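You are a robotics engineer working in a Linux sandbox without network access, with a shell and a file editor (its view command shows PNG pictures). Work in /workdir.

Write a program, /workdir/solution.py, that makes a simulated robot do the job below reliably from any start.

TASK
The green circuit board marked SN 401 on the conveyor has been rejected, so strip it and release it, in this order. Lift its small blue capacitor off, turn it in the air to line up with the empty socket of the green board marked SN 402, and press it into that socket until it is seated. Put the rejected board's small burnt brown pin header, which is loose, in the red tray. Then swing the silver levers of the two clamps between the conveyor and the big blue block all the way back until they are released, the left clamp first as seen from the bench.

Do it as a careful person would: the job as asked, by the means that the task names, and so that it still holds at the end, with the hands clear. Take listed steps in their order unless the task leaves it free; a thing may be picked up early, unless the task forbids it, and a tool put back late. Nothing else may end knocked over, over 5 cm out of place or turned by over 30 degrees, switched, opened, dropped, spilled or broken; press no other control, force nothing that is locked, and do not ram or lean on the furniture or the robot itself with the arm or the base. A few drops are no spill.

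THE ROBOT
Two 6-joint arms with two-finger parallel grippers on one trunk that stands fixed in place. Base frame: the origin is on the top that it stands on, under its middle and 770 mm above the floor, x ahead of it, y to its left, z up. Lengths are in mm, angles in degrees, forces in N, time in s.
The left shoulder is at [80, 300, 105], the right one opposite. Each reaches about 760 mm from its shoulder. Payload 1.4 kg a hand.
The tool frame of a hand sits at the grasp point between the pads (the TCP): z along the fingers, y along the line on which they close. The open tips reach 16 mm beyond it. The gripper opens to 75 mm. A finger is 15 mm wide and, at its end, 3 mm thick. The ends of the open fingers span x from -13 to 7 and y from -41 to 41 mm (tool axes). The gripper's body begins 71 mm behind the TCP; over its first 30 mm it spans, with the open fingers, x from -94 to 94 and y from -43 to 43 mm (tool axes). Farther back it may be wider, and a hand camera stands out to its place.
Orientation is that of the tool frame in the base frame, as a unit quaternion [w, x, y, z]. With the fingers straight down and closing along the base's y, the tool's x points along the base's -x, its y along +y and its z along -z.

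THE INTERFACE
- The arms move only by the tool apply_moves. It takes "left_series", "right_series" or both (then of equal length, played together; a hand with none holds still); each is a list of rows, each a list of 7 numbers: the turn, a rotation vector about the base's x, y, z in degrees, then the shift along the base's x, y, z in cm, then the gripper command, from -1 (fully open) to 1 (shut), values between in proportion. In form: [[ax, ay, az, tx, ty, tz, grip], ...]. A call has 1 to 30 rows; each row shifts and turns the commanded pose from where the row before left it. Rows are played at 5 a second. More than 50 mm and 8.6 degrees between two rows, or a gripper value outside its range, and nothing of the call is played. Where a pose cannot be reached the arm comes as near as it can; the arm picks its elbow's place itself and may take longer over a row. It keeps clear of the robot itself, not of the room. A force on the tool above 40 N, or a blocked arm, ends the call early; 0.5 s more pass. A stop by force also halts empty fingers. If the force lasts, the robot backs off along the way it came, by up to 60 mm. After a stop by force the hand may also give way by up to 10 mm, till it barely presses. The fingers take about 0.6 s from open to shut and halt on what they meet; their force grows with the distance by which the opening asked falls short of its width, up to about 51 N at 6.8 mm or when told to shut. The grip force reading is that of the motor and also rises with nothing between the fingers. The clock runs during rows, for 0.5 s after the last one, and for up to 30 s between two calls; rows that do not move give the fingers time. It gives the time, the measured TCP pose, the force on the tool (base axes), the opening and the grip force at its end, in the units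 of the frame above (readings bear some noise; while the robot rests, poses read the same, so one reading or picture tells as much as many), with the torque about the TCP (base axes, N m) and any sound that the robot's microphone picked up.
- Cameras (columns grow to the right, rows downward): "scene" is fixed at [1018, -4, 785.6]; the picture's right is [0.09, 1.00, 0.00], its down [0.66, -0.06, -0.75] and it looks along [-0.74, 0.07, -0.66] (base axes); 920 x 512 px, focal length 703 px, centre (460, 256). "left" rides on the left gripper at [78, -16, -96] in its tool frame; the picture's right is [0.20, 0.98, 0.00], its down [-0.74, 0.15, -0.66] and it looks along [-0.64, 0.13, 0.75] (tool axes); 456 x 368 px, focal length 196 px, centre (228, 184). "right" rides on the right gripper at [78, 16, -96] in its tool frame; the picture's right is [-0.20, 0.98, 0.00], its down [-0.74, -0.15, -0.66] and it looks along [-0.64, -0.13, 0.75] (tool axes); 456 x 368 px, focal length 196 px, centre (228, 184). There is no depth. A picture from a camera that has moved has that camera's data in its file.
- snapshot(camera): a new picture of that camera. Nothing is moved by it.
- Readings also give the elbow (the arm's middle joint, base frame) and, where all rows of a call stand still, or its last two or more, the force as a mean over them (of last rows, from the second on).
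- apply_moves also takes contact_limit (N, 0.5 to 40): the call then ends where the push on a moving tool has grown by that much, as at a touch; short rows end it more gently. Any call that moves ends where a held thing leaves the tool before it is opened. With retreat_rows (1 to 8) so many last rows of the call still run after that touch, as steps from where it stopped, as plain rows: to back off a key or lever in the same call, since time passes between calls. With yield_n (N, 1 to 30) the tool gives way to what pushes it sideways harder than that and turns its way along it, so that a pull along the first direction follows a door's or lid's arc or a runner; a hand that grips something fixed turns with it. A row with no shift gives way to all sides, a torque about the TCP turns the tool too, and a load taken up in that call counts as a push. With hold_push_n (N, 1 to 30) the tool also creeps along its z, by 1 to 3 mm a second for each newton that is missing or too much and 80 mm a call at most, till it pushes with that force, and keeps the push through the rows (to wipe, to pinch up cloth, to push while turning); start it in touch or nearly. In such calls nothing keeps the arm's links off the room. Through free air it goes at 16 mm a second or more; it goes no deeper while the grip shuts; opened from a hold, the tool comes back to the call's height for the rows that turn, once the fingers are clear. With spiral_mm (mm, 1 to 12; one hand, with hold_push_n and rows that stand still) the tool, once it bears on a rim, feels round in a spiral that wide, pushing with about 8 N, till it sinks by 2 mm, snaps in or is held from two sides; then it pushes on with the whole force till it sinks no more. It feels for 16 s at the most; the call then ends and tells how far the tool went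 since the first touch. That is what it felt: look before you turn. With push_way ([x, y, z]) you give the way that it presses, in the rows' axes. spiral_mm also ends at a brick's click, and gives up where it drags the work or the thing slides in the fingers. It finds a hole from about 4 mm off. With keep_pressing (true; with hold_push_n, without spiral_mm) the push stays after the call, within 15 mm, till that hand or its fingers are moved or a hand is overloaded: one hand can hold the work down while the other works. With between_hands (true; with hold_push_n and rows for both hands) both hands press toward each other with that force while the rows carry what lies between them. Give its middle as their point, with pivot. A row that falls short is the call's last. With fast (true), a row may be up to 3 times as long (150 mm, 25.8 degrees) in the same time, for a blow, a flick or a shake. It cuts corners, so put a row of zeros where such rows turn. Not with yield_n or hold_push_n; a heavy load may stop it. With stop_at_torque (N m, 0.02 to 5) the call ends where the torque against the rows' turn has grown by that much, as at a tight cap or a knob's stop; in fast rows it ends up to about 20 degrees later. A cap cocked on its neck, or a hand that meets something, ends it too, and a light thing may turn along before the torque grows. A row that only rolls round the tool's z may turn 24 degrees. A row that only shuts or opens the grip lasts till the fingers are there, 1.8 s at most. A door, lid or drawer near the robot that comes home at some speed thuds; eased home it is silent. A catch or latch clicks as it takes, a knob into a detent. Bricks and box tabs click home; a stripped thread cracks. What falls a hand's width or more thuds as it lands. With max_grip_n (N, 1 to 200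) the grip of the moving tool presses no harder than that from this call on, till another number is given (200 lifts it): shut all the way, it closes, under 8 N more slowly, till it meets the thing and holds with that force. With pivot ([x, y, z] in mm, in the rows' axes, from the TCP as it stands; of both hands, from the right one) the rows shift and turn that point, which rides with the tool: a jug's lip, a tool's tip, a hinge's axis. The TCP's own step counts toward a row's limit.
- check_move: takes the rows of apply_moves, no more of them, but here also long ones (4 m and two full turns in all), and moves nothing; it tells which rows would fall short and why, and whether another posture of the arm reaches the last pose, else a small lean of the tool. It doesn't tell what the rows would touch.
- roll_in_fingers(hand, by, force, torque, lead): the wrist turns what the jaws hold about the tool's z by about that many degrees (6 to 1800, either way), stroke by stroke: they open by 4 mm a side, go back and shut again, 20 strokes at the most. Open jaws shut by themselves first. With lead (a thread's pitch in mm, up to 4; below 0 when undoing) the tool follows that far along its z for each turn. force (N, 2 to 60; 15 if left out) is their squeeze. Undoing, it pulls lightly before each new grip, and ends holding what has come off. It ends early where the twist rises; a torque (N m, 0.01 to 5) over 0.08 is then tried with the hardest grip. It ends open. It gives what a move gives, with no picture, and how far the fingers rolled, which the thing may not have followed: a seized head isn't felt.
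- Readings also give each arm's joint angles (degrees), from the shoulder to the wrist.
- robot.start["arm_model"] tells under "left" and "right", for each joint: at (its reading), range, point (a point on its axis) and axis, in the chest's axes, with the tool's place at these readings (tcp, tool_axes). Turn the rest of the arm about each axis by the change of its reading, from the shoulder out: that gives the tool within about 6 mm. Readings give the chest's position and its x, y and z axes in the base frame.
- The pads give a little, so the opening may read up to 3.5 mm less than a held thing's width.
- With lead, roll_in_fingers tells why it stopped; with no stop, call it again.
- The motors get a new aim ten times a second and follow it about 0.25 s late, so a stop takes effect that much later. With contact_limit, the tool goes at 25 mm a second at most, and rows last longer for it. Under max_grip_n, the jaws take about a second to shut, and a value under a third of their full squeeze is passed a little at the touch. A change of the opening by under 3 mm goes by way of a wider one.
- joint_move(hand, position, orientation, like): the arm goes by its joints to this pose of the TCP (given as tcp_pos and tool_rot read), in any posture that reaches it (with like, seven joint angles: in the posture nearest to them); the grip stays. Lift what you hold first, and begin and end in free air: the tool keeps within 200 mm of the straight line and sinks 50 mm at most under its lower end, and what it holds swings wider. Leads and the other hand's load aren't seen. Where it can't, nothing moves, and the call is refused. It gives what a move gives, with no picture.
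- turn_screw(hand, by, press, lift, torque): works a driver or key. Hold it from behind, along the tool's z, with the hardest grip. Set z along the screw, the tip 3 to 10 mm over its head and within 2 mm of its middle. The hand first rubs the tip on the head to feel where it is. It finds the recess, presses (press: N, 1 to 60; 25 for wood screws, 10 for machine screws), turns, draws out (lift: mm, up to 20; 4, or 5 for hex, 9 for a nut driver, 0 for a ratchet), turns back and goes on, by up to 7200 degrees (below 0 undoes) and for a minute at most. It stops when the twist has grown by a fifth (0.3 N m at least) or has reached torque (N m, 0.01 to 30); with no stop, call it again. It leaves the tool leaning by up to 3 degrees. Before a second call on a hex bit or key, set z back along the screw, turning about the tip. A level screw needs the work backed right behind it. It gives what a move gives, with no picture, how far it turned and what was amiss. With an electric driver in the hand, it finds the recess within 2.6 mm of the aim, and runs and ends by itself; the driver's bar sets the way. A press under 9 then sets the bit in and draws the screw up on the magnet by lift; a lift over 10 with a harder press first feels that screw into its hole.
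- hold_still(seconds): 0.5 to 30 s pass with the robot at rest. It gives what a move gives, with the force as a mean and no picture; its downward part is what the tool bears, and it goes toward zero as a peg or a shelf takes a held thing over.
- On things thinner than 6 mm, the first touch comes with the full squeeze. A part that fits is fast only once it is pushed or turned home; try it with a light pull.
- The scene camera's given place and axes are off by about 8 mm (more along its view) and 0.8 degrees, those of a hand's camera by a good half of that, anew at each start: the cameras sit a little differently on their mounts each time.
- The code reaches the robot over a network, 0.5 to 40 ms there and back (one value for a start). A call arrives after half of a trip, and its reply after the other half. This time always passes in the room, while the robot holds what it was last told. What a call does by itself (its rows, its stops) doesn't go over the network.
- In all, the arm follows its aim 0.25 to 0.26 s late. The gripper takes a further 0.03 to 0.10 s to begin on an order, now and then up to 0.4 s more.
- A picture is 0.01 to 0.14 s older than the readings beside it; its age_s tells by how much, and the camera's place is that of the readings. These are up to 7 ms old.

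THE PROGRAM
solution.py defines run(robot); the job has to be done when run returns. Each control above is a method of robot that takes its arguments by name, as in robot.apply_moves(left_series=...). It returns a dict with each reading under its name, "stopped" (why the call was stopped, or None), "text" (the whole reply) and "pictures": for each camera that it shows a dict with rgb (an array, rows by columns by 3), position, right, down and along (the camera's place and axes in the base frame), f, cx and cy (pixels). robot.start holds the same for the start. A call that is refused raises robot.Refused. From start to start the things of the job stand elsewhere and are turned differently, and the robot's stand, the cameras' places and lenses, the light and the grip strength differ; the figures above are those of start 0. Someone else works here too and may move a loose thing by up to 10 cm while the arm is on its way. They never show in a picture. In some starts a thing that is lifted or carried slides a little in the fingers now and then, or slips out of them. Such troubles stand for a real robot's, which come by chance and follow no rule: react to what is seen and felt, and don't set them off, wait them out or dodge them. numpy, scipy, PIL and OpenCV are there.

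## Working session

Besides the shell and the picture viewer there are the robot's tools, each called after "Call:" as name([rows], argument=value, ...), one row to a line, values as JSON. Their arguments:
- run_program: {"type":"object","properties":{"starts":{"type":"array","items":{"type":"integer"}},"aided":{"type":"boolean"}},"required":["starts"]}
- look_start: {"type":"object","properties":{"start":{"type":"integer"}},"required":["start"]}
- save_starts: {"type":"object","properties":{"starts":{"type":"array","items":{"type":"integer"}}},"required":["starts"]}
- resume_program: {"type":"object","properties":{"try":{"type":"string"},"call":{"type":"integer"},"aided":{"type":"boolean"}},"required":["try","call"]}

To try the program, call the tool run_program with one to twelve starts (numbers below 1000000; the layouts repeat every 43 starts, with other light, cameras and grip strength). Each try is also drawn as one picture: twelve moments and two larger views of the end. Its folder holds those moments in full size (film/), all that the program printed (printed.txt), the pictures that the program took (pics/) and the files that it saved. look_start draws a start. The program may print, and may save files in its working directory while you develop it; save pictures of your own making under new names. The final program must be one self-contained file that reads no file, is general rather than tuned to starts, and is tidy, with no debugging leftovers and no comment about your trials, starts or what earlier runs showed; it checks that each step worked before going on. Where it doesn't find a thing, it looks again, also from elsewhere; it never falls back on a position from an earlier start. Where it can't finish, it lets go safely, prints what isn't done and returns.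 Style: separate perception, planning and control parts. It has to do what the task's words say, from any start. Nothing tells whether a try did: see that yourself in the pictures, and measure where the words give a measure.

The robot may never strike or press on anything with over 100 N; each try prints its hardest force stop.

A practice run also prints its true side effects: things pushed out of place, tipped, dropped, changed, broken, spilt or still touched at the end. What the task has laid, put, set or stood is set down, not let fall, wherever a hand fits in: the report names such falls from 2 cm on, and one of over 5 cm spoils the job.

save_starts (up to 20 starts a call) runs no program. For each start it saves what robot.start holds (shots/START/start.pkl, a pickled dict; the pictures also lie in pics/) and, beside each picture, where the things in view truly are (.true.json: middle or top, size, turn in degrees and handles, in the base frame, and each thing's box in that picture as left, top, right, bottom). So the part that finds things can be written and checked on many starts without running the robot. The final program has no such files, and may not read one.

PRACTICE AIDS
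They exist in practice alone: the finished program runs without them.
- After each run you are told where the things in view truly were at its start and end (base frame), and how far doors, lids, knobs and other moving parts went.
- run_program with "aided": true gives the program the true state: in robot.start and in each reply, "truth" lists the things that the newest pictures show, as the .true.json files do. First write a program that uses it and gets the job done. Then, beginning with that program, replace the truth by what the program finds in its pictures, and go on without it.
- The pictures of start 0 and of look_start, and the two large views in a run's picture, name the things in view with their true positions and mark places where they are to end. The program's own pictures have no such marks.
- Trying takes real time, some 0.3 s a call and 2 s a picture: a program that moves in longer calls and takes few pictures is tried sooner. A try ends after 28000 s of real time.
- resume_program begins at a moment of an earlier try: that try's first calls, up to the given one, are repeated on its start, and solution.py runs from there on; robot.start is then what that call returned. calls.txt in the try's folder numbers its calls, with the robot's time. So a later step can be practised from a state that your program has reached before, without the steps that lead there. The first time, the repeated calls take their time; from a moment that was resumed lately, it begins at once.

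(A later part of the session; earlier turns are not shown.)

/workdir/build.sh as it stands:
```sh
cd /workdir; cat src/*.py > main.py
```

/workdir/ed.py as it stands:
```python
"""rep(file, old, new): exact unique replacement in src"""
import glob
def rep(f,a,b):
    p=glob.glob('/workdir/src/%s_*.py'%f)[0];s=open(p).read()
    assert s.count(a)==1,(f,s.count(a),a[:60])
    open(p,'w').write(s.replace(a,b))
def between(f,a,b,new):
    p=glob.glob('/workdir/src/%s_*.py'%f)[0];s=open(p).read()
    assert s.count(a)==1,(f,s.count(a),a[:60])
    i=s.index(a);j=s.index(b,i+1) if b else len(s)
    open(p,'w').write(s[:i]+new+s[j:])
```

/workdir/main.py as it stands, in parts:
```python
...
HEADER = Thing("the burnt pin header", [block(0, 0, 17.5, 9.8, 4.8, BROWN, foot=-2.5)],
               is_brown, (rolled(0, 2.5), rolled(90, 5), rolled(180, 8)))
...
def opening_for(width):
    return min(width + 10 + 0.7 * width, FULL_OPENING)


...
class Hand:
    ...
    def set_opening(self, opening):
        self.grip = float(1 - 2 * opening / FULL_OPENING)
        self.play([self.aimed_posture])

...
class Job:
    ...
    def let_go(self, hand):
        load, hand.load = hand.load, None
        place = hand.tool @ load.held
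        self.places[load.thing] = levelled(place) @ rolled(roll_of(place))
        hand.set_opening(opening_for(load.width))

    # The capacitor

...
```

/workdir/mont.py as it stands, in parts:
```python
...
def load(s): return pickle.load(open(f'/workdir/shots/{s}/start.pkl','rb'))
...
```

Call:
run_program(starts=[21,22,25,26,28,29], aided=true)

```text
start 21: the program ran to its end; ended at 276 s after 148 calls; force stops 0; side effects: none; picture: runs/033_start21/film.png
truly, at the start (base frame, mm): blue capacitor middle [524.0, 124.0, 174.0], turned -48.0 degrees; board SN 402 socket top [238.0, 210.0, 2.0], turned 165.0 degrees; burnt pin header middle [495.0, 124.0, 162.0], turned -90.0 degrees; reject tray middle [218.0, -137.0, 16.0], turned 22.0 degrees; left swing clamp middle [594.0, 187.0, 199.0], turned to 58.0 degrees (shut 0.0, open 58.0); right swing clamp middle [594.0, 59.0, 198.0], turned to 58.0 degrees (shut 0.0, open 58.0); board carrier middle [524.0, -376.0, 156.0], turned -90.0 degrees; left clamp piston middle [568.0, 192.0, 169.0], slid to 1.6 (shut 0.0, open 4.0); board carrier middle [524.0, 124.0, 156.0], turned -90.0 degrees; circuit board middle [524.0, 124.0, 159.0], turned -90.0 degrees; circuit board middle [238.0, 210.0, 4.0], turned 165.0 degrees; reverse button middle [195.0, -520.0, 60.0], slid to -0.0 (shut 0.0, open 3.0); stop button middle [195.0, -580.0, 60.0], slid to -0.0 (shut 0.0, open 3.0); board carrier middle [524.0, 659.0, 156.0], turned -90.0 degrees
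truly, at the end (base frame, mm): blue capacitor middle [241.0, 207.0, 13.0], turned -16.0 degrees; board SN 402 socket top [241.0, 207.0, 2.0], turned 164.0 degrees; burnt pin header middle [218.0, -137.0, 10.0], turned -163.0 degrees; reject tray middle [218.0, -137.0, 16.0], turned 21.0 degrees; left swing clamp middle [614.0, 201.0, 199.0], turned to 0.0 degrees (shut 0.0, open 58.0); right swing clamp middle [614.0, 73.0, 198.0], turned to -0.0 degrees (shut 0.0, open 58.0); stop button middle [195.0, -580.0, 60.0], slid to -0.0 (shut 0.0, open 3.0); forward button middle [195.0, -640.0, 60.0], slid to -0.0 (shut 0.0, open 3.0); reverse button middle [195.0, -520.0, 60.0], slid to -0.0 (shut 0.0, open 3.0); main switch middle [205.0, -445.0, 65.0], turned to 90.0 degrees (shut 0.0, open 90.0); emergency stop switch middle [215.0, -740.0, 79.0], slid to 0.0 (shut 0.0, open 8.0); tester lid middle [150.0, 760.0, 94.0], turned to -0.0 degrees (shut 0.0, open 100.0); lamp switch middle [280.0, -445.0, 65.0], turned to 0.0 degrees (shut 0.0, open 90.0); test button middle [-2.0, 665.0, 65.0], slid to -0.0 (shut 0.0, open 3.0); measure button middle [-43.0, -590.0, 41.0], slid to -0.0 (shut 0.0, open 3.0); board carrier middle [524.0, 659.0, 156.0], turned -90.0 degrees
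truly, parts that move: left swing clamp turns from 0 (shut) to 58 (open) degrees: 58 at the start, 0 to 58 on the way, 0 at the end; right swing clamp turns from 0 (shut) to 58 (open) degrees: 58 at the start, 0 to 58 on the way, -0 at the end; left clamp piston slides from 0 (shut) to 4 (open) mm: 1.6 at the start, -0 to 1.6 on the way, -0 at the end; reverse button slides from 0 (shut) to 3 (open) mm: -0 at the start, -0 to -0 on the way, -0 at the end; stop button slides from 0 (shut) to 3 (open) mm: -0 at the start, -0 to -0 on the way, -0 at the end; tester lid turns from 0 (shut) to 100 (open) degrees: -0 at the start, -0 to -0 on the way, -0 at the end; test button slides from 0 (shut) to 3 (open) mm: -0 at the start, -0 to -0 on the way, -0 at the end; tester power switch turns from 0 (shut) to 90 (open) degrees: 0 at the start, 0 to 0 on the way, 0 at the end
All steps are done.
sim 276s cpu 62s views 38

start 22: the program ran to its end; ended at 477 s after 198 calls; force stops 0; side effects: none; picture: runs/033_start22/film.png
truly, at the start (base frame, mm): blue capacitor middle [524.0, 74.0, 174.0], turned -48.0 degrees; board SN 402 socket top [227.0, 223.0, 2.0], turned 7.0 degrees; burnt pin header middle [495.0, 74.0, 162.0], turned -90.0 degrees; reject tray middle [209.0, -93.0, 16.0], turned -16.0 degrees; left swing clamp middle [594.0, 137.0, 199.0], turned to 58.0 degrees (shut 0.0, open 58.0); right swing clamp middle [594.0, 9.0, 198.0], turned to 58.0 degrees (shut 0.0, open 58.0); board carrier middle [524.0, -426.0, 156.0], turned -90.0 degrees; circuit board middle [227.0, 223.0, 4.0], turned 7.0 degrees; left clamp piston middle [568.0, 142.0, 169.0], slid to 1.6 (shut 0.0, open 4.0); left socket contact middle [524.0, 100.0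, 159.0], slid to -0.0 (shut 0.0, open 2.0); circuit board middle [524.0, 74.0, 159.0], turned -90.0 degrees; board carrier middle [524.0, 74.0, 156.0], turned -90.0 degrees; right clamp piston middle [568.0, 15.0, 169.0], slid to 1.6 (shut 0.0, open 4.0); board carrier middle [524.0, 609.0, 156.0], turned -90.0 degrees
truly, at the end (base frame, mm): blue capacitor middle [229.0, 219.0, 13.0], turned 7.0 degrees; board SN 402 socket top [229.0, 219.0, 2.0], turned 7.0 degrees; burnt pin header middle [201.0, -103.0, 10.0], turned -164.0 degrees; reject tray middle [201.0, -96.0, 16.0], turned -16.0 degrees; left swing clamp middle [614.0, 151.0, 199.0], turned to -0.0 degrees (shut 0.0, open 58.0); right swing clamp middle [614.0, 23.0, 198.0], turned to 0.0 degrees (shut 0.0, open 58.0); stop button middle [195.0, -630.0, 60.0], slid to -0.0 (shut 0.0, open 3.0); tester lid middle [150.0, 710.0, 94.0], turned to -0.0 degrees (shut 0.0, open 100.0); forward button middle [195.0, -690.0, 60.0], slid to -0.0 (shut 0.0, open 3.0); test button middle [-2.0, 615.0, 65.0], slid to -0.0 (shut 0.0, open 3.0); emergency stop switch middle [215.0, -790.0, 79.0], slid to 0.0 (shut 0.0, open 8.0); tester power switch middle [-5.0, 800.0, 70.0], turned to 0.0 degrees (shut 0.0, open 90.0); board carrier middle [524.0, 609.0, 156.0], turned -90.0 degrees; board carrier middle [524.0, -426.0, 156.0], turned -90.0 degrees; circuit board middle [229.0, 219.0, 4.0], turned 7.0 degrees; board tester cord middle [157.0, 936.0, 10.0]
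truly, parts that move: left swing clamp turns from 0 (shut) to 58 (open) degrees: 58 at the start, -0 to 58 on the way, -0 at the end; right swing clamp turns from 0 (shut) to 58 (open) degrees: 58 at the start, -0 to 58 on the way, 0 at the end; left clamp piston slides from 0 (shut) to 4 (open) mm: 1.6 at the start, -0 to 1.6 on the way, -0 at the end; left socket contact slides from 0 (shut) to 2 (open) mm: -0 at the start, -0 to -0 on the way, -0 at the end; right clamp piston slides from 0 (shut) to 4 (open) mm: 1.6 at the start, -0 to 1.6 on the way, -0 at the end; tester lid turns from 0 (shut) to 100 (open) degrees: -0 at the start, -0 to -0 on the way, -0 at the end; test button slides from 0 (shut) to 3 (open) mm: -0 at the start, -0 to -0 on the way, -0 at the end; tester power switch turns from 0 (shut) to 90 (open) degrees: 0 at the start, 0 to 0 on the way, 0 at the end
Trying again: the capacitor has left the fingers.
Trying again: the capacitor has left the fingers.
All steps are done.
sim 477s cpu 153s views 58

start 25: the program ran to its end; ended at 266 s after 143 calls; force stops 0; side effects: none; picture: runs/033_start25/film.png
truly, at the start (base frame, mm): blue capacitor middle [524.0, 74.0, 174.0], turned -48.0 degrees; board SN 402 socket top [266.0, 27.0, 2.0], turned 163.0 degrees; burnt pin header middle [495.0, 74.0, 162.0], turned -90.0 degrees; reject tray middle [249.0, -150.0, 16.0], turned -101.0 degrees; left swing clamp middle [594.0, 137.0, 199.0], turned to 58.0 degrees (shut 0.0, open 58.0); right swing clamp middle [594.0, 9.0, 198.0], turned to 58.0 degrees (shut 0.0, open 58.0); board carrier middle [524.0, -426.0, 156.0], turned -90.0 degrees; left clamp piston middle [568.0, 142.0, 169.0], slid to 1.6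 (shut 0.0, open 4.0); circuit board middle [524.0, 74.0, 159.0], turned -90.0 degrees; board carrier middle [524.0, 74.0, 156.0], turned -90.0 degrees; circuit board middle [266.0, 27.0, 4.0], turned 163.0 degrees; board carrier middle [524.0, 609.0, 156.0], turned -90.0 degrees
truly, at the end (base frame, mm): blue capacitor middle [271.0, 19.0, 13.0], turned -17.0 degrees; board SN 402 socket top [271.0, 19.0, 2.0], turned 163.0 degrees; burnt pin header middle [253.0, -153.0, 10.0], turned -100.0 degrees; reject tray middle [249.0, -150.0, 16.0], turned -101.0 degrees; left swing clamp middle [614.0, 151.0, 199.0], turned to -0.0 degrees (shut 0.0, open 58.0); right swing clamp middle [614.0, 23.0, 198.0], turned to 0.0 degrees (shut 0.0, open 58.0); stop button middle [195.0, -630.0, 60.0], slid to -0.0 (shut 0.0, open 3.0); tester lid middle [150.0, 710.0, 94.0], turned to -0.0 degrees (shut 0.0, open 100.0); forward button middle [195.0, -690.0, 60.0], slid to -0.0 (shut 0.0, open 3.0); test button middle [-2.0, 615.0, 65.0], slid to -0.0 (shut 0.0, open 3.0); emergency stop switch middle [215.0, -790.0, 79.0], slid to 0.0 (shut 0.0, open 8.0); board carrier middle [524.0, 609.0, 156.0], turned -90.0 degrees; board tester cord middle [157.0, 936.0, 10.0]
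truly, parts that move: left swing clamp turns from 0 (shut) to 58 (open) degrees: 58 at the start, -0 to 58 on the way, -0 at the end; right swing clamp turns from 0 (shut) to 58 (open) degrees: 58 at the start, -0 to 58 on the way, 0 at the end; left clamp piston slides from 0 (shut) to 4 (open) mm: 1.6 at the start, -0 to 1.6 on the way, -0 at the end; tester lid turns from 0 (shut) to 100 (open) degrees: -0 at the start, -0 to -0 on the way, -0 at the end; test button slides from 0 (shut) to 3 (open) mm: -0 at the start, -0 to -0 on the way, -0 at the end; main switch turns from 0 (shut) to 90 (open) degrees: 90 at the start, 90 to 90 on the way, 90 at the end; lamp switch turns from 0 (shut) to 90 (open) degrees: 0 at the start, 0 to 0 on the way, 0 at the end; left socket contact slides from 0 (shut) to 2 (open) mm: -0 at the start, -0 to -0 on the way, -0 at the end
All steps are done.
sim 266s cpu 57s views 41

start 26: the program ran to its end; ended at 250 s after 137 calls; force stops 0; side effects: none; picture: runs/033_start26/film.png
truly, at the start (base frame, mm): blue capacitor middle [524.0, 124.0, 174.0], turned -48.0 degrees; board SN 402 socket top [282.0, 85.0, 2.0], turned 170.0 degrees; burnt pin header middle [495.0, 124.0, 162.0], turned -90.0 degrees; reject tray middle [285.0, -171.0, 16.0], turned 122.0 degrees; left swing clamp middle [594.0, 187.0, 199.0], turned to 58.0 degrees (shut 0.0, open 58.0); right swing clamp middle [594.0, 59.0, 198.0], turned to 58.0 degrees (shut 0.0, open 58.0); board carrier middle [524.0, -376.0, 156.0], turned -90.0 degrees; left clamp piston middle [568.0, 192.0, 169.0], slid to 1.6 (shut 0.0, open 4.0); board carrier middle [524.0, 124.0, 156.0], turned -90.0 degrees; circuit board middle [524.0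, 124.0, 159.0], turned -90.0 degrees; small pin header middle [625.0, -308.0, 165.0], turned -115.0 degrees; small pin header middle [628.0, -332.0, 165.0], turned -68.0 degrees; small pin header middle [631.0, -356.0, 165.0], turned -71.0 degrees; small pin header middle [625.0, -380.0, 165.0], turned -74.0 degrees; circuit board middle [282.0, 85.0, 4.0], turned 170.0 degrees; reverse button middle [195.0, -520.0, 60.0], slid to -0.0 (shut 0.0, open 3.0)
truly, at the end (base frame, mm): blue capacitor middle [286.0, 79.0, 13.0], turned -11.0 degrees; board SN 402 socket top [286.0, 80.0, 2.0], turned 169.0 degrees; burnt pin header middle [291.0, -175.0, 10.0], turned 154.0 degrees; reject tray middle [285.0, -171.0, 16.0], turned 123.0 degrees; left swing clamp middle [614.0, 201.0, 199.0], turned to -0.0 degrees (shut 0.0, open 58.0); right swing clamp middle [614.0, 73.0, 198.0], turned to -0.0 degrees (shut 0.0, open 58.0); stop button middle [195.0, -580.0, 60.0], slid to -0.0 (shut 0.0, open 3.0); reverse button middle [195.0, -520.0, 60.0], slid to -0.0 (shut 0.0, open 3.0); forward button middle [195.0, -640.0, 60.0], slid to -0.0 (shut 0.0, open 3.0); main switch middle [205.0, -445.0, 65.0], turned to 90.0 degrees (shut 0.0, open 90.0); lamp switch middle [280.0, -445.0, 65.0], turned to 0.0 degrees (shut 0.0, open 90.0); emergency stop switch middle [215.0, -740.0, 79.0], slid to 0.0 (shut 0.0, open 8.0); tester lid middle [150.0, 760.0, 94.0], turned to -0.0 degrees (shut 0.0, open 100.0); test button middle [-2.0, 665.0, 65.0], slid to -0.0 (shut 0.0, open 3.0); measure button middle [-43.0, -590.0, 41.0], slid to -0.0 (shut 0.0, open 3.0); board carrier middle [524.0, 659.0, 156.0], turned -90.0 degrees
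truly, parts that move: left swing clamp turns from 0 (shut) to 58 (open) degrees: 58 at the start, 0 to 58 on the way, -0 at the end; right swing clamp turns from 0 (shut) to 58 (open) degrees: 58 at the start, 0 to 58 on the way, -0 at the end; left clamp piston slides from 0 (shut) to 4 (open) mm: 1.6 at the start, -0 to 1.6 on the way, -0 at the end; reverse button slides from 0 (shut) to 3 (open) mm: -0 at the start, -0 to -0 on the way, -0 at the end; tester lid turns from 0 (shut) to 100 (open) degrees: -0 at the start, -0 to -0 on the way, -0 at the end; test button slides from 0 (shut) to 3 (open) mm: -0 at the start, -0 to -0 on the way, -0 at the end; stop button slides from 0 (shut) to 3 (open) mm: -0 at the start, -0 to -0 on the way, -0 at the end; measure button slides from 0 (shut) to 3 (open) mm: -0 at the start, -0 to -0 on the way, -0 at the end
All steps are done.
sim 250s cpu 48s views 36

start 28: the program ran to its end; ended at 261 s after 137 calls; force stops 0; side effects: none; picture: runs/033_start28/film.png
truly, at the start (base frame, mm): blue capacitor middle [524.0, 74.0, 174.0], turned -48.0 degrees; board SN 402 socket top [255.0, -29.0, 2.0], turned 39.0 degrees; burnt pin header middle [495.0, 74.0, 162.0], turned -90.0 degrees; reject tray middle [281.0, -308.0, 16.0], turned 169.0 degrees; left swing clamp middle [594.0, 137.0, 199.0], turned to 58.0 degrees (shut 0.0, open 58.0); right swing clamp middle [594.0, 9.0, 198.0], turned to 58.0 degrees (shut 0.0, open 58.0); board carrier middle [524.0, -426.0, 156.0], turned -90.0 degrees; left clamp piston middle [568.0, 142.0, 169.0], slid to 1.6 (shut 0.0, open 4.0); small pin header middle [625.0, -358.0, 165.0], turned -115.0 degrees; lamp switch middle [280.0, -495.0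, 65.0], turned to 0.0 degrees (shut 0.0, open 90.0); small pin header middle [628.0, -382.0, 165.0], turned -68.0 degrees; circuit board middle [524.0, 74.0, 159.0], turned -90.0 degrees; board carrier middle [524.0, 74.0, 156.0], turned -90.0 degrees; small pin header middle [631.0, -406.0, 165.0], turned -71.0 degrees; small pin header middle [625.0, -430.0, 165.0], turned -74.0 degrees; small pin header middle [654.0, -362.0, 165.0], turned -77.0 degrees
truly, at the end (base frame, mm): blue capacitor middle [249.0, -30.0, 13.0], turned -141.0 degrees; board SN 402 socket top [249.0, -30.0, 2.0], turned 38.0 degrees; burnt pin header middle [275.0, -303.0, 10.0], turned -160.0 degrees; reject tray middle [274.0, -312.0, 16.0], turned 169.0 degrees; left swing clamp middle [614.0, 151.0, 199.0], turned to -0.0 degrees (shut 0.0, open 58.0); right swing clamp middle [614.0, 23.0, 198.0], turned to 0.1 degrees (shut 0.0, open 58.0); reverse button middle [195.0, -570.0, 60.0], slid to -0.0 (shut 0.0, open 3.0); stop button middle [195.0, -630.0, 60.0], slid to -0.0 (shut 0.0, open 3.0); main switch middle [205.0, -495.0, 65.0], turned to 90.0 degrees (shut 0.0, open 90.0); lamp switch middle [280.0, -495.0, 65.0], turned to 0.0 degrees (shut 0.0, open 90.0); forward button middle [195.0, -690.0, 60.0], slid to -0.0 (shut 0.0, open 3.0); emergency stop switch middle [215.0, -790.0, 79.0], slid to 0.0 (shut 0.0, open 8.0); measure button middle [-43.0, -640.0, 41.0], slid to -0.0 (shut 0.0, open 3.0); board carrier middle [524.0, -426.0, 156.0], turned -90.0 degrees
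truly, parts that move: left swing clamp turns from 0 (shut) to 58 (open) degrees: 58 at the start, -0 to 58 on the way, -0 at the end; right swing clamp turns from 0 (shut) to 58 (open) degrees: 58 at the start, -0 to 58 on the way, 0.1 at the end; left clamp piston slides from 0 (shut) to 4 (open) mm: 1.6 at the start, -0 to 1.6 on the way, -0 at the end; lamp switch turns from 0 (shut) to 90 (open) degrees: 0 at the start, 0 to 0 on the way, 0 at the end; main switch turns from 0 (shut) to 90 (open) degrees: 90 at the start, 90 to 90 on the way, 90 at the end; reverse button slides from 0 (shut) to 3 (open) mm: -0 at the start, -0 to -0 on the way, -0 at the end; forward button slides from 0 (shut) to 3 (open) mm: -0 at the start, -0 to -0 on the way, -0 at the end; measure button slides from 0 (shut) to 3 (open) mm: -0 at the start, -0 to -0 on the way, -0 at the end
All steps are done.
sim 261s cpu 54s views 38

start 29: the program ran to its end; ended at 274 s after 144 calls; force stops 0; side effects: none; picture: runs/033_start29/film.png
truly, at the start (base frame, mm): blue capacitor middle [574.0, 74.0, 174.0], turned -48.0 degrees; board SN 402 socket top [254.0, 228.0, 2.0], turned -57.0 degrees; burnt pin header middle [545.0, 74.0, 162.0], turned -90.0 degrees; reject tray middle [325.0, -55.0, 16.0], turned 166.0 degrees; left swing clamp middle [644.0, 137.0, 199.0], turned to 58.0 degrees (shut 0.0, open 58.0); right swing clamp middle [644.0, 9.0, 198.0], turned to 58.0 degrees (shut 0.0, open 58.0); circuit board middle [254.0, 228.0, 4.0], turned -57.0 degrees; board carrier middle [574.0, -426.0, 156.0], turned -90.0 degrees; lamp switch middle [330.0, -495.0, 65.0], turned to 0.0 degrees (shut 0.0, open 90.0); left clamp piston middle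 [618.0, 142.0, 169.0], slid to 1.6 (shut 0.0, open 4.0); board carrier middle [574.0, 74.0, 156.0], turned -90.0 degrees; circuit board middle [574.0, 74.0, 159.0], turned -90.0 degrees; board carrier middle [574.0, 609.0, 156.0], turned -90.0 degrees
truly, at the end (base frame, mm): blue capacitor middle [259.0, 226.0, 13.0], turned -56.0 degrees; board SN 402 socket top [260.0, 226.0, 2.0], turned -56.0 degrees; burnt pin header middle [327.0, -61.0, 10.0], turned -163.0 degrees; reject tray middle [325.0, -55.0, 16.0], turned 166.0 degrees; left swing clamp middle [664.0, 151.0, 199.0], turned to 0.4 degrees (shut 0.0, open 58.0); right swing clamp middle [664.0, 23.0, 198.0], turned to 0.2 degrees (shut 0.0, open 58.0); stop button middle [245.0, -630.0, 60.0], slid to -0.0 (shut 0.0, open 3.0); tester lid middle [200.0, 710.0, 94.0], turned to -0.0 degrees (shut 0.0, open 100.0); forward button middle [245.0, -690.0, 60.0], slid to -0.0 (shut 0.0, open 3.0); test button middle [48.0, 615.0, 65.0], slid to -0.0 (shut 0.0, open 3.0); emergency stop switch middle [265.0, -790.0, 79.0], slid to 0.0 (shut 0.0, open 8.0); board carrier middle [574.0, 609.0, 156.0], turned -90.0 degrees; circuit board middle [260.0, 226.0, 4.0], turned -56.0 degrees
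truly, parts that move: left swing clamp turns from 0 (shut) to 58 (open) degrees: 58 at the start, 0.4 to 58 on the way, 0.4 at the end; right swing clamp turns from 0 (shut) to 58 (open) degrees: 58 at the start, -0 to 58 on the way, 0.2 at the end; lamp switch turns from 0 (shut) to 90 (open) degrees: 0 at the start, 0 to 0 on the way, 0 at the end; left clamp piston slides from 0 (shut) to 4 (open) mm: 1.6 at the start, -0 to 1.6 on the way, -0 at the end; tester lid turns from 0 (shut) to 100 (open) degrees: -0 at the start, -0 to -0 on the way, -0 at the end; test button slides from 0 (shut) to 3 (open) mm: -0 at the start, -0 to -0 on the way, -0 at the end; right socket contact slides from 0 (shut) to 2 (open) mm: -0 at the start, -0 to -0 on the way, -0 at the end; left socket contact slides from 0 (shut) to 2 (open) mm: -0 at the start, -0 to -0 on the way, -0 at the end
All steps are done.
sim 274s cpu 58s views 41
```

```bash
cd /workdir && python - <<'E'
from ed import *
rep('r','''        hand.set_opening(opening_for(load.width))

    # The capacitor''','''        hand.set_opening(load.width + 8 if load.thing is HEADER else opening_for(load.width))

    # The capacitor''')
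E
sh build.sh; cp main.py good_3.py
```

```text
(no output)
```

Call:
run_program(starts=[30,33,34,36,37,39], aided=true)

```text
start 30: the program ran to its end; ended at 273 s after 142 calls; force stops 0; side effects: none; picture: runs/034_start30/film.png
truly, at the start (base frame, mm): blue capacitor middle [574.0, 74.0, 174.0], turned -48.0 degrees; board SN 402 socket top [342.0, 96.0, 2.0], turned -64.0 degrees; burnt pin header middle [545.0, 74.0, 162.0], turned -90.0 degrees; reject tray middle [334.0, -297.0, 16.0], turned -100.0 degrees; left swing clamp middle [644.0, 137.0, 199.0], turned to 58.0 degrees (shut 0.0, open 58.0); right swing clamp middle [644.0, 9.0, 198.0], turned to 58.0 degrees (shut 0.0, open 58.0); board carrier middle [574.0, -426.0, 156.0], turned -90.0 degrees; lamp switch middle [330.0, -495.0, 65.0], turned to 0.0 degrees (shut 0.0, open 90.0); circuit board middle [342.0, 96.0, 4.0], turned -64.0 degrees; main switch middle [255.0, -495.0, 65.0], turned to 90.0 degrees (shut 0.0, open 90.0); left clamp piston middle [618.0, 142.0, 169.0], slid to 1.6 (shut 0.0, open 4.0); small pin header middle [675.0, -358.0, 165.0], turned -115.0 degrees; board carrier middle [574.0, 74.0, 156.0], turned -90.0 degrees; circuit board middle [574.0, 74.0, 159.0], turned -90.0 degrees; small pin header middle [678.0, -382.0, 165.0], turned -68.0 degrees; small pin header middle [681.0, -406.0, 165.0], turned -71.0 degrees
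truly, at the end (base frame, mm): blue capacitor middle [349.0, 94.0, 13.0], turned -63.0 degrees; board SN 402 socket top [349.0, 94.0, 2.0], turned -63.0 degrees; burnt pin header middle [322.0, -298.0, 10.0], turned -91.0 degrees; reject tray middle [334.0, -297.0, 16.0], turned -100.0 degrees; left swing clamp middle [664.0, 151.0, 199.0], turned to -0.0 degrees (shut 0.0, open 58.0); right swing clamp middle [664.0, 23.0, 198.0], turned to 0.0 degrees (shut 0.0, open 58.0); reverse button middle [245.0, -570.0, 60.0], slid to -0.0 (shut 0.0, open 3.0); stop button middle [245.0, -630.0, 60.0], slid to -0.0 (shut 0.0, open 3.0); main switch middle [255.0, -495.0, 65.0], turned to 90.0 degrees (shut 0.0, open 90.0); forward button middle [245.0, -690.0, 60.0], slid to -0.0 (shut 0.0, open 3.0); lamp switch middle [330.0, -495.0, 65.0], turned to 0.0 degrees (shut 0.0, open 90.0); emergency stop switch middle [265.0, -790.0, 79.0], slid to 0.0 (shut 0.0, open 8.0); measure button middle [7.0, -640.0, 41.0], slid to -0.0 (shut 0.0, open 3.0); board carrier middle [574.0, -426.0, 156.0], turned -90.0 degrees
truly, parts that move: left swing clamp turns from 0 (shut) to 58 (open) degrees: 58 at the start, -0 to 58 on the way, -0 at the end; right swing clamp turns from 0 (shut) to 58 (open) degrees: 58 at the start, -0 to 58 on the way, 0 at the end; lamp switch turns from 0 (shut) to 90 (open) degrees: 0 at the start, 0 to 0 on the way, 0 at the end; main switch turns from 0 (shut) to 90 (open) degrees: 90 at the start, 90 to 90 on the way, 90 at the end; left clamp piston slides from 0 (shut) to 4 (open) mm: 1.6 at the start, -0 to 1.6 on the way, -0 at the end; reverse button slides from 0 (shut) to 3 (open) mm: -0 at the start, -0 to -0 on the way, -0 at the end;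 stop button slides from 0 (shut) to 3 (open) mm: -0 at the start, -0 to -0 on the way, -0 at the end; measure button slides from 0 (shut) to 3 (open) mm: -0 at the start, -0 to -0 on the way, -0 at the end
Trying again: the burnt pin header is not where it was.
All steps are done.
sim 273s cpu 60s views 40

start 33: the program ran to its end; ended at 285 s after 150 calls; force stops 0; side effects: none; picture: runs/034_start33/film.png
truly, at the start (base frame, mm): blue capacitor middle [574.0, 24.0, 174.0], turned -48.0 degrees; board SN 402 socket top [248.0, 66.0, 2.0], turned -79.0 degrees; burnt pin header middle [545.0, 24.0, 162.0], turned -90.0 degrees; reject tray middle [292.0, -402.0, 16.0], turned 15.0 degrees; left swing clamp middle [644.0, 87.0, 199.0], turned to 58.0 degrees (shut 0.0, open 58.0); right swing clamp middle [644.0, -41.0, 198.0], turned to 58.0 degrees (shut 0.0, open 58.0); board carrier middle [574.0, -476.0, 156.0], turned -90.0 degrees; lamp switch middle [330.0, -545.0, 65.0], turned to 0.0 degrees (shut 0.0, open 90.0); main switch middle [255.0, -545.0, 65.0], turned to 90.0 degrees (shut 0.0, open 90.0); circuit board middle [248.0, 66.0, 4.0], turned -79.0 degrees; left clamp piston middle [618.0, 92.0, 169.0], slid to 1.6 (shut 0.0, open 4.0); board carrier middle [574.0, 559.0, 156.0], turned -90.0 degrees; board carrier middle [574.0, 24.0, 156.0], turned -90.0 degrees; circuit board middle [574.0, 24.0, 159.0], turned -90.0 degrees; reverse button middle [245.0, -620.0, 60.0], slid to -0.0 (shut 0.0, open 3.0); tester lid middle [200.0, 660.0, 94.0], turned to -0.0 degrees (shut 0.0, open 100.0)
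truly, at the end (base frame, mm): blue capacitor middle [250.0, 51.0, 13.0], turned -80.0 degrees; board SN 402 socket top [250.0, 51.0, 2.0], turned -80.0 degrees; burnt pin header middle [289.0, -407.0, 10.0], turned -163.0 degrees; reject tray middle [292.0, -402.0, 16.0], turned 15.0 degrees; left swing clamp middle [664.0, 101.0, 199.0], turned to -0.0 degrees (shut 0.0, open 58.0); right swing clamp middle [664.0, -27.0, 198.0], turned to 0.1 degrees (shut 0.0, open 58.0); tester lid middle [200.0, 660.0, 94.0], turned to -0.0 degrees (shut 0.0, open 100.0); main switch middle [255.0, -545.0, 65.0], turned to 90.0 degrees (shut 0.0, open 90.0); reverse button middle [245.0, -620.0, 60.0], slid to -0.0 (shut 0.0, open 3.0); stop button middle [245.0, -680.0, 60.0], slid to -0.0 (shut 0.0, open 3.0); lamp switch middle [330.0, -545.0, 65.0], turned to 0.0 degrees (shut 0.0, open 90.0); test button middle [48.0, 565.0, 65.0], slid to -0.0 (shut 0.0, open 3.0); forward button middle [245.0, -740.0, 60.0], slid to -0.0 (shut 0.0, open 3.0); measure button middle [7.0, -690.0, 41.0], slid to -0.0 (shut 0.0, open 3.0); emergency stop switch middle [265.0, -840.0, 79.0], slid to 0.0 (shut 0.0, open 8.0); board carrier middle [574.0, 559.0, 156.0], turned -90.0 degrees
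truly, parts that move: left swing clamp turns from 0 (shut) to 58 (open) degrees: 58 at the start, -0 to 58 on the way, -0 at the end; right swing clamp turns from 0 (shut) to 58 (open) degrees: 58 at the start, -0 to 58 on the way, 0.1 at the end; lamp switch turns from 0 (shut) to 90 (open) degrees: 0 at the start, 0 to 0 on the way, 0 at the end; main switch turns from 0 (shut) to 90 (open) degrees: 90 at the start, 90 to 90 on the way, 90 at the end; left clamp piston slides from 0 (shut) to 4 (open) mm: 1.6 at the start, -0 to 1.6 on the way, -0 at the end; reverse button slides from 0 (shut) to 3 (open) mm: -0 at the start, -0 to -0 on the way, -0 at the end; tester lid turns from 0 (shut) to 100 (open) degrees: -0 at the start, -0 to -0 on the way, -0 at the end; test button slides from 0 (shut) to 3 (open) mm: -0 at the start, -0 to -0 on the way, -0 at the end
Trying again: the left hand does not get where it should.
All steps are done.
sim 284s cpu 60s views 41

start 34: the program ran to its end; ended at 298 s after 154 calls; force stops 0; side effects: none; picture: runs/034_start34/film.png
truly, at the start (base frame, mm): blue capacitor middle [524.0, 74.0, 174.0], turned -48.0 degrees; board SN 402 socket top [288.0, 81.0, 2.0], turned 54.0 degrees; burnt pin header middle [495.0, 74.0, 162.0], turned -90.0 degrees; reject tray middle [208.0, -116.0, 16.0], turned -134.0 degrees; left swing clamp middle [594.0, 137.0, 199.0], turned to 58.0 degrees (shut 0.0, open 58.0); right swing clamp middle [594.0, 9.0, 198.0], turned to 58.0 degrees (shut 0.0, open 58.0); board carrier middle [524.0, -426.0, 156.0], turned -90.0 degrees; left clamp piston middle [568.0, 142.0, 169.0], slid to 1.6 (shut 0.0, open 4.0); circuit board middle [524.0, 74.0, 159.0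], turned -90.0 degrees; board carrier middle [524.0, 74.0, 156.0], turned -90.0 degrees; circuit board middle [288.0, 81.0, 4.0], turned 54.0 degrees; right clamp piston middle [568.0, 15.0, 169.0], slid to 1.6 (shut 0.0, open 4.0); board carrier middle [524.0, 609.0, 156.0], turned -90.0 degrees
truly, at the end (base frame, mm): blue capacitor middle [279.0, 77.0, 13.0], turned -126.0 degrees; board SN 402 socket top [279.0, 77.0, 2.0], turned 53.0 degrees; burnt pin header middle [209.0, -121.0, 10.0], turned -130.0 degrees; reject tray middle [208.0, -116.0, 16.0], turned -135.0 degrees; left swing clamp middle [614.0, 151.0, 199.0], turned to -0.0 degrees (shut 0.0, open 58.0); right swing clamp middle [614.0, 23.0, 198.0], turned to 0.1 degrees (shut 0.0, open 58.0); stop button middle [195.0, -630.0, 60.0], slid to -0.0 (shut 0.0, open 3.0); tester lid middle [150.0, 710.0, 94.0], turned to -0.0 degrees (shut 0.0, open 100.0); forward button middle [195.0, -690.0, 60.0], slid to -0.0 (shut 0.0, open 3.0); test button middle [-2.0, 615.0, 65.0], slid to -0.0 (shut 0.0, open 3.0); emergency stop switch middle [215.0, -790.0, 79.0], slid to 0.0 (shut 0.0, open 8.0); tester power switch middle [-5.0, 800.0, 70.0], turned to 0.0 degrees (shut 0.0, open 90.0); board carrier middle [524.0, 609.0, 156.0], turned -90.0 degrees; board tester cord middle [157.0, 936.0, 10.0]
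truly, parts that move: left swing clamp turns from 0 (shut) to 58 (open) degrees: 58 at the start, -0 to 58 on the way, -0 at the end; right swing clamp turns from 0 (shut) to 58 (open) degrees: 58 at the start, -0 to 58 on the way, 0.1 at the end; left clamp piston slides from 0 (shut) to 4 (open) mm: 1.6 at the start, -0 to 1.6 on the way, -0 at the end; right clamp piston slides from 0 (shut) to 4 (open) mm: 1.6 at the start, -0 to 1.6 on the way, -0 at the end; tester lid turns from 0 (shut) to 100 (open) degrees: -0 at the start, -0 to -0 on the way, -0 at the end; test button slides from 0 (shut) to 3 (open) mm: -0 at the start, -0 to -0 on the way, -0 at the end; tester power switch turns from 0 (shut) to 90 (open) degrees: 0 at the start, 0 to 0 on the way, 0 at the end; reverse button slides from 0 (shut) to 3 (open) mm: -0 at the start, -0 to -0 on the way, -0 at the end
All steps are done.
sim 298s cpu 68s views 45

start 36: the program ran to its end; ended at 347 s after 173 calls; force stops 0; side effects: none; picture: runs/034_start36/film.png
truly, at the start (base frame, mm): blue capacitor middle [524.0, 74.0, 174.0], turned -48.0 degrees; board SN 402 socket top [188.0, 68.0, 2.0], turned -112.0 degrees; burnt pin header middle [495.0, 74.0, 162.0], turned -90.0 degrees; reject tray middle [220.0, -148.0, 16.0], turned -32.0 degrees; left swing clamp middle [594.0, 137.0, 199.0], turned to 58.0 degrees (shut 0.0, open 58.0); right swing clamp middle [594.0, 9.0, 198.0], turned to 58.0 degrees (shut 0.0, open 58.0); board carrier middle [524.0, -426.0, 156.0], turned -90.0 degrees; left clamp piston middle [568.0, 142.0, 169.0], slid to 1.6 (shut 0.0, open 4.0); small pin header middle [625.0, -358.0, 165.0], turned -115.0 degrees; lamp switch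 middle [280.0, -495.0, 65.0], turned to 0.0 degrees (shut 0.0, open 90.0); small pin header middle [628.0, -382.0, 165.0], turned -68.0 degrees; circuit board middle [524.0, 74.0, 159.0], turned -90.0 degrees; board carrier middle [524.0, 74.0, 156.0], turned -90.0 degrees; small pin header middle [631.0, -406.0, 165.0], turned -71.0 degrees; small pin header middle [625.0, -430.0, 165.0], turned -74.0 degrees; small pin header middle [654.0, -362.0, 165.0], turned -77.0 degrees
truly, at the end (base frame, mm): blue capacitor middle [183.0, 65.0, 13.0], turned -113.0 degrees; board SN 402 socket top [182.0, 65.0, 2.0], turned -113.0 degrees; burnt pin header middle [219.0, -150.0, 10.0], turned 151.0 degrees; reject tray middle [220.0, -148.0, 16.0], turned -32.0 degrees; left swing clamp middle [614.0, 151.0, 199.0], turned to -0.0 degrees (shut 0.0, open 58.0); right swing clamp middle [614.0, 23.0, 198.0], turned to 0.1 degrees (shut 0.0, open 58.0); reverse button middle [195.0, -570.0, 60.0], slid to -0.0 (shut 0.0, open 3.0); main switch middle [205.0, -495.0, 65.0], turned to 90.0 degrees (shut 0.0, open 90.0); stop button middle [195.0, -630.0, 60.0], slid to -0.0 (shut 0.0, open 3.0); lamp switch middle [280.0, -495.0, 65.0], turned to 0.0 degrees (shut 0.0, open 90.0); forward button middle [195.0, -690.0, 60.0], slid to -0.0 (shut 0.0, open 3.0); emergency stop switch middle [215.0, -790.0, 79.0], slid to 0.0 (shut 0.0, open 8.0); board carrier middle [524.0, -426.0, 156.0], turned -90.0 degrees
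truly, parts that move: left swing clamp turns from 0 (shut) to 58 (open) degrees: 58 at the start, -0 to 58 on the way, -0 at the end; right swing clamp turns from 0 (shut) to 58 (open) degrees: 58 at the start, -0 to 58 on the way, 0.1 at the end; left clamp piston slides from 0 (shut) to 4 (open) mm: 1.6 at the start, -0 to 1.6 on the way, -0 at the end; lamp switch turns from 0 (shut) to 90 (open) degrees: 0 at the start, 0 to 0 on the way, 0 at the end; main switch turns from 0 (shut) to 90 (open) degrees: 90 at the start, 90 to 90 on the way, 90 at the end; reverse button slides from 0 (shut) to 3 (open) mm: -0 at the start, -0 to -0 on the way, -0 at the end; stop button slides from 0 (shut) to 3 (open) mm: -0 at the start, -0 to -0 on the way, -0 at the end; forward button slides from 0 (shut) to 3 (open) mm: -0 at the start, -0 to -0 on the way, -0 at the end
Trying again: the burnt pin header is not where it was.
Trying again: the burnt pin header has left the fingers.
All steps are done.
sim 347s cpu 87s views 52

start 37: the program ran to its end; ended at 479 s after 222 calls; force stops 0; side effects: none; picture: runs/034_start37/film.png
truly, at the start (base frame, mm): blue capacitor middle [524.0, 74.0, 174.0], turned -48.0 degrees; board SN 402 socket top [275.0, 121.0, 2.0], turned -98.0 degrees; burnt pin header middle [495.0, 74.0, 162.0], turned -90.0 degrees; reject tray middle [270.0, -239.0, 16.0], turned -132.0 degrees; left swing clamp middle [594.0, 137.0, 199.0], turned to 58.0 degrees (shut 0.0, open 58.0); right swing clamp middle [594.0, 9.0, 198.0], turned to 58.0 degrees (shut 0.0, open 58.0); board carrier middle [524.0, -426.0, 156.0], turned -90.0 degrees; left clamp piston middle [568.0, 142.0, 169.0], slid to 1.6 (shut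 0.0, open 4.0); small pin header middle [625.0, -358.0, 165.0], turned -115.0 degrees; lamp switch middle [280.0, -495.0, 65.0], turned to 0.0 degrees (shut 0.0, open 90.0); small pin header middle [628.0, -382.0, 165.0], turned -68.0 degrees; circuit board middle [275.0, 121.0, 4.0], turned -98.0 degrees; circuit board middle [524.0, 74.0, 159.0], turned -90.0 degrees; board carrier middle [524.0, 74.0, 156.0], turned -90.0 degrees; small pin header middle [631.0, -406.0, 165.0], turned -71.0 degrees; small pin header middle [625.0, -430.0, 165.0], turned -74.0 degrees
truly, at the end (base frame, mm): blue capacitor middle [272.0, 123.0, 13.0], turned -98.0 degrees; board SN 402 socket top [271.0, 123.0, 2.0], turned -98.0 degrees; burnt pin header middle [274.0, -243.0, 10.0], turned -161.0 degrees; reject tray middle [269.0, -239.0, 16.0], turned -132.0 degrees; left swing clamp middle [614.0, 151.0, 199.0], turned to 0.0 degrees (shut 0.0, open 58.0); right swing clamp middle [614.0, 23.0, 198.0], turned to -0.0 degrees (shut 0.0, open 58.0); reverse button middle [195.0, -570.0, 60.0], slid to -0.0 (shut 0.0, open 3.0); main switch middle [205.0, -495.0, 65.0], turned to 90.0 degrees (shut 0.0, open 90.0); stop button middle [195.0, -630.0, 60.0], slid to -0.0 (shut 0.0, open 3.0); tester lid middle [150.0, 710.0, 94.0], turned to -0.0 degrees (shut 0.0, open 100.0); lamp switch middle [280.0, -495.0, 65.0], turned to 0.0 degrees (shut 0.0, open 90.0); forward button middle [195.0, -690.0, 60.0], slid to -0.0 (shut 0.0, open 3.0); test button middle [-2.0, 615.0, 65.0], slid to -0.0 (shut 0.0, open 3.0); emergency stop switch middle [215.0, -790.0, 79.0], slid to 0.0 (shut 0.0, open 8.0); measure button middle [-43.0, -640.0, 41.0], slid to -0.0 (shut 0.0, open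 3.0); board carrier middle [524.0, 609.0, 156.0], turned -90.0 degrees
truly, parts that move: left swing clamp turns from 0 (shut) to 58 (open) degrees: 58 at the start, -0 to 58 on the way, 0 at the end; right swing clamp turns from 0 (shut) to 58 (open) degrees: 58 at the start, -0 to 58 on the way, -0 at the end; left clamp piston slides from 0 (shut) to 4 (open) mm: 1.6 at the start, -0 to 1.6 on the way, -0 at the end; lamp switch turns from 0 (shut) to 90 (open) degrees: 0 at the start, 0 to 0 on the way, 0 at the end; tester lid turns from 0 (shut) to 100 (open) degrees: -0 at the start, -0 to -0 on the way, -0 at the end; main switch turns from 0 (shut) to 90 (open) degrees: 90 at the start, 90 to 90 on the way, 90 at the end; reverse button slides from 0 (shut) to 3 (open) mm: -0 at the start, -0 to -0 on the way, -0 at the end; tester power switch turns from 0 (shut) to 90 (open) degrees: 0 at the start, 0 to 0 on the way, 0 at the end
Trying again: the capacitor has left the fingers.
Trying again: the left arm was stopped: stopped in row 1 (left hand): the held thing left the tool; the commanded pose is now the measured one.
Trying again: the fingers did not get hold of the capacitor.
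Trying again: the capacitor is not where it was.
Trying again: the capacitor is not where it was.
Trying again: the capacitor is not where it was.
Trying again: the capacitor is not where it was.
Trying again: the capacitor is not where it was.
All steps are done.
sim 479s cpu 139s views 62

start 39: the program ran to its end; ended at 263 s after 134 calls; force stops 1, the hardest at 40 N; side effects: none; picture: runs/034_start39/film.png
truly, at the start (base frame, mm): blue capacitor middle [574.0, 24.0, 174.0], turned -48.0 degrees; board SN 402 socket top [337.0, 307.0, 2.0], turned -128.0 degrees; burnt pin header middle [545.0, 24.0, 162.0], turned -90.0 degrees; reject tray middle [302.0, -40.0, 16.0], turned -99.0 degrees; left swing clamp middle [644.0, 87.0, 199.0], turned to 58.0 degrees (shut 0.0, open 58.0); right swing clamp middle [644.0, -41.0, 198.0], turned to 58.0 degrees (shut 0.0, open 58.0); left socket contact middle [353.0, 327.0, 4.0], slid to -0.0 (shut 0.0, open 2.0); circuit board middle [337.0, 307.0, 4.0], turned -128.0 degrees; board carrier middle [574.0, -476.0, 156.0], turned -90.0 degrees; left clamp piston middle [618.0, 92.0, 169.0], slid to 1.6 (shut 0.0, open 4.0); board carrier middle [574.0, 559.0, 156.0], turned -90.0 degrees; circuit board middle [574.0, 24.0, 159.0], turned -90.0 degrees; board carrier middle [574.0, 24.0, 156.0], turned -90.0 degrees; right clamp piston middle [618.0, -35.0, 169.0], slid to 1.6 (shut 0.0, open 4.0); tester lid middle [200.0, 660.0, 94.0], turned to -0.0 degrees (shut 0.0, open 100.0)
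truly, at the end (base frame, mm): blue capacitor middle [338.0, 315.0, 13.0], turned 52.0 degrees; board SN 402 socket top [338.0, 315.0, 2.0], turned -128.0 degrees; burnt pin header middle [298.0, -43.0, 10.0], turned -96.0 degrees; reject tray middle [302.0, -40.0, 16.0], turned -99.0 degrees; left swing clamp middle [664.0, 101.0, 199.0], turned to 0.7 degrees (shut 0.0, open 58.0); right swing clamp middle [664.0, -27.0, 198.0], turned to -0.0 degrees (shut 0.0, open 58.0); tester lid middle [200.0, 660.0, 94.0], turned to -0.0 degrees (shut 0.0, open 100.0); reverse button middle [245.0, -620.0, 60.0], slid to -0.0 (shut 0.0, open 3.0); test button middle [48.0, 565.0, 65.0], slid to -0.0 (shut 0.0, open 3.0); stop button middle [245.0, -680.0, 60.0], slid to -0.0 (shut 0.0, open 3.0); forward button middle [245.0, -740.0, 60.0], slid to -0.0 (shut 0.0, open 3.0); tester power switch middle [45.0, 750.0, 70.0], turned to 0.0 degrees (shut 0.0, open 90.0); measure button middle [7.0, -690.0, 41.0], slid to -0.0 (shut 0.0, open 3.0); emergency stop switch middle [265.0, -840.0, 79.0], slid to 0.0 (shut 0.0, open 8.0); circuit board middle [338.0, 315.0, 4.0], turned -128.0 degrees; board tester cord middle [207.0, 886.0, 10.0]
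truly, parts that move: left swing clamp turns from 0 (shut) to 58 (open) degrees: 58 at the start, 0.6 to 58 on the way, 0.7 at the end; right swing clamp turns from 0 (shut) to 58 (open) degrees: 58 at the start, -0 to 58 on the way, -0 at the end; left socket contact slides from 0 (shut) to 2 (open) mm: -0 at the start, -0 to -0 on the way, -0 at the end; left clamp piston slides from 0 (shut) to 4 (open) mm: 1.6 at the start, -0 to 1.6 on the way, -0 at the end; right clamp piston slides from 0 (shut) to 4 (open) mm: 1.6 at the start, -0 to 1.6 on the way, -0 at the end; tester lid turns from 0 (shut) to 100 (open) degrees: -0 at the start, -0 to -0 on the way, -0 at the end; test button slides from 0 (shut) to 3 (open) mm: -0 at the start, -0 to -0 on the way, -0 at the end; tester power switch turns from 0 (shut) to 90 (open) degrees: 0 at the start, 0 to 0 on the way, 0 at the end
Trying again: the left arm was stopped: stopped in row 1 (left hand): the force on the tool passed its limit at 40 N (the readings are from after the stop); the commanded pose is now the measured one.
All steps are done.
sim 262s cpu 56s views 37
```

```bash
cd /workdir; echo 37; grep -v "pull \|reg \|prepare\|nudge\|mount\|locate" runs/034_start37/events.txt | sed -n '/left the fingers/,/deliver/p' | tr -s ' ' | cut -c1-130 | head -48; echo 39; grep -B12 -A3 STOP runs/034_start39/events.txt | tr -s ' '| cut -c1-110; echo 33; grep -B7 "TROUBLE" runs/034_start33/events.txt | tr -s ' '| cut -c1-130
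```

```text
37
 70.2 TROUBLE the capacitor has left the fingers
 72.1 STOP stopped in row 1 (left hand): the held thing left the tool; the commanded pose is now the measured one
 72.1 TROUBLE the left arm was stopped: stopped in row 1 (left hand): the held thing left the tool; the commanded pose is now the 
 77.3 observe capacitor v9 [308.2 107.7 10.2]/3.5
 99.8 observe 402 v11 [278.2 121.2 1.7]/-101.7
104.5 observe 402 v12 [279.5 122.5 1.5]/-98.9
107.2 observe capacitor v13 [316. 105.7 9.6]/-1.4
107.2 pick r capacitor w48 t38
117.0 observe capacitor v14 [312.5 105.7 12.6]/-6.0
122.6 observe capacitor v15 [309.3 107.4 12.7]/-5.7
127.1 settled [-0.5 -0.4 1.8]
128.5 shut 51.1
131.8 TROUBLE the fingers did not get hold of the capacitor
134.5 observe capacitor v16 [310.3 106.5 13.4]/-0.8
134.5 pick r capacitor w48 t44
142.7 observe capacitor v17 [311.4 105.9 13.2]/-1.1
147.4 observe capacitor v18 [309.1 107.1 13.2]/-0.9
152.5 settled [-1.1 -0.2 1. ]
153.9 shut 50.2
153.9 observe capacitor v19 [309.2 106.8 13.7]/-0.9
161.3 deliver r
39
179.0 lever left v27 True 1.00 n12 58.0 [0.2 3.5 0. ] [58.0]
182.4 settled [ 0.7 -0.6 0.3]
183.4 shut 5.7
192.4 pull 7 N lag 1.1
193.2 pull 9 N lag 3.5
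193.9 pull 12 N lag 5.8
194.7 pull 15 N lag 8.1
195.4 pull 17 N lag 10.2
196.2 pull 20 N lag 12.7
196.9 pull 21 N lag 14.6
197.7 pull 22 N lag 16.9
198.4 pull 21 N lag 18.8
199.3 STOP stopped in row 1 (left hand): the force on the tool passed its limit at 40 N (the readings are from
199.3 TROUBLE the left arm was stopped: stopped in row 1 (left hand): the force on the tool passed its limit a
208.8 lever left v28 True 0.45 n41 1.3 [0.2 3.5 0. ] [0.7]
208.8 release right
33
 61.1 insert l [-0. 0. 11.]/180.0
 63.5 reg 402 0.82 n388 [ 0. 0. 0.6 2.2 1.5 4.3 11.4 1. -1.1]
 63.5 observe 402 v9 [248.8 63.9 2.3]/-79.1
 63.5 held fit 0.70 n47 [ 4.4 0.2 11.7]/-0.0 [-162.7 0.1 77. ]
 65.7 reg 402 0.82 n329 [ 0. 0. 0.5 2.4 1.5 4.5 11.9 1. -1.8]
 65.7 observe 402 v10 [249.2 64.4 2.1]/-79.0
 65.7 held fit 0.57 n40 [ 3.5 -0.6 6.3]/0.1 [168.4 0.1 -63.6]
 72.3 TROUBLE the left hand does not get where it should
```

```bash
cd /workdir && grep -v "pull \|reg \|prepare\|nudge\|mount\|locate" runs/034_start37/events.txt | awk '$1>161 && $1<290' | tr -s ' ' | cut -c1-130 | head -40; cat > t49.py <<'E'
import glob,re
for d in sorted(glob.glob('runs/03[2-9]*')):
    ev=open(d+'/events.txt').read();out=[]
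    for blk in ev.split('swing_lever')[1:]:
        p=re.findall(r'pull (-?\d+) N lag ([-\d.]+)',blk);r=re.search(r'lever \w+ v\d+ \w+ \S+ \S+ \S+ \[[^\]]*\] \[([^\]]*)\]',blk.split('pull')[-1])
        if p: out.append('%d:%s/%.0f>%s'%(len(p),p[-1][0],float(p[-1][1]),r and r.group(1)))
    print(d[-2:],*out,end=' | ')
E
python t49.py
```

```text
161.3 deliver r
161.3 set_down r [255. -35. 12.5]/60.0
171.1 let go [245.9 -29.3 24.3]/-29.6
178.2 observe capacitor v21 [256. -33.5 11. ]/51.4
192.8 observe capacitor v22 [255.2 -39.1 11.1]/51.4
192.8 pick l capacitor w18 t20
199.8 observe capacitor v23 NOT SEEN
199.8 TROUBLE the capacitor is not where it was
205.5 observe capacitor v24 [254.3 -39.5 11.3]/50.9
205.5 pick l capacitor w18 t20
212.4 observe capacitor v25 NOT SEEN
212.4 TROUBLE the capacitor is not where it was
218.4 observe capacitor v26 [254. -39.8 11.4]/50.9
218.4 pick l capacitor w18 t20
225.2 observe capacitor v27 NOT SEEN
225.2 TROUBLE the capacitor is not where it was
231.0 observe capacitor v28 [253.7 -39.5 11.5]/50.9
231.0 pick l capacitor w18 t20
238.0 observe capacitor v29 NOT SEEN
238.0 TROUBLE the capacitor is not where it was
243.3 observe capacitor v30 [254. -39.4 11.7]/50.9
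243.3 pick l capacitor w18 t20
250.1 observe capacitor v31 [250. -44.9 8.6]/51.1
250.1 TROUBLE the capacitor is not where it was
256.7 observe capacitor v32 [253.2 -38.7 14.8]/50.2
256.7 pick l capacitor w18 t20
263.8 observe capacitor v33 [254.2 -40.2 11.1]/51.7
267.6 observe capacitor v34 NOT SEEN
271.9 settled [-0.2 1.1 -0.7]
272.8 shut 18.0
272.8 observe capacitor v35 NOT SEEN
276.6 deliver l
279.1 observe 402 v36 [276.4 120.5 1.5]/-97.7
279.1 held fit 0.82 n73 [ 1.7 0.3 16.1]/0.2 [-177.5 -0.2 29.4]
279.1 insert l [ 0. 0. 11.]/180.0
281.4 observe 402 v37 [275.2 119.1 1.7]/-98.1
281.4 held fit 0.81 n72 [ 1.8 0.5 16.1]/0.2 [-177.4 -0.2 30. ]
283.5 observe 402 v38 [276.2 119.9 1.9]/-98.1
283.5 held fit 0.76 n68 [ 1.7 0.4 16. ]/0.2 [-177.4 -0.3 29.6]
286.2 settled [0. 0.8 0.2]
10 10:26/21>-0.0 11:26/24>-0.0 | 12 8:26/17>0.4 4:26/8>0.0 | 13 11:21/23>-0.0 7:27/15>0.1 | 14 8:24/18>0.0 5:34/11>0.0 | 18 11:23/24>-0.0 | 19 11:25/25>0.0 5:26/11>0.3 | 21 10:24/22>0.0 11:26/26>-0.0 | 22 10:25/22>-0.0 5:27/12>0.0 | 25 11:22/25>-0.0 6:27/14>0.0 | 26 11:26/25>-0.0 11:24/26>-0.0 | 28 11:26/25>-0.0 6:32/14>0.1 | 29 8:25/17>0.4 4:24/6>0.2 | 30 8:25/14>-0.0 5:31/11>0.0 | 33 10:27/23>-0.0 5:25/10>0.1 | 34 10:26/22>-0.0 7:26/15>0.1 | 36 11:25/24>-0.0 7:31/15>0.1 | 37 11:26/26>0.0 11:22/26>-0.0 | 39 9:21/19>0.7 5:26/10>-0.0 | 
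```

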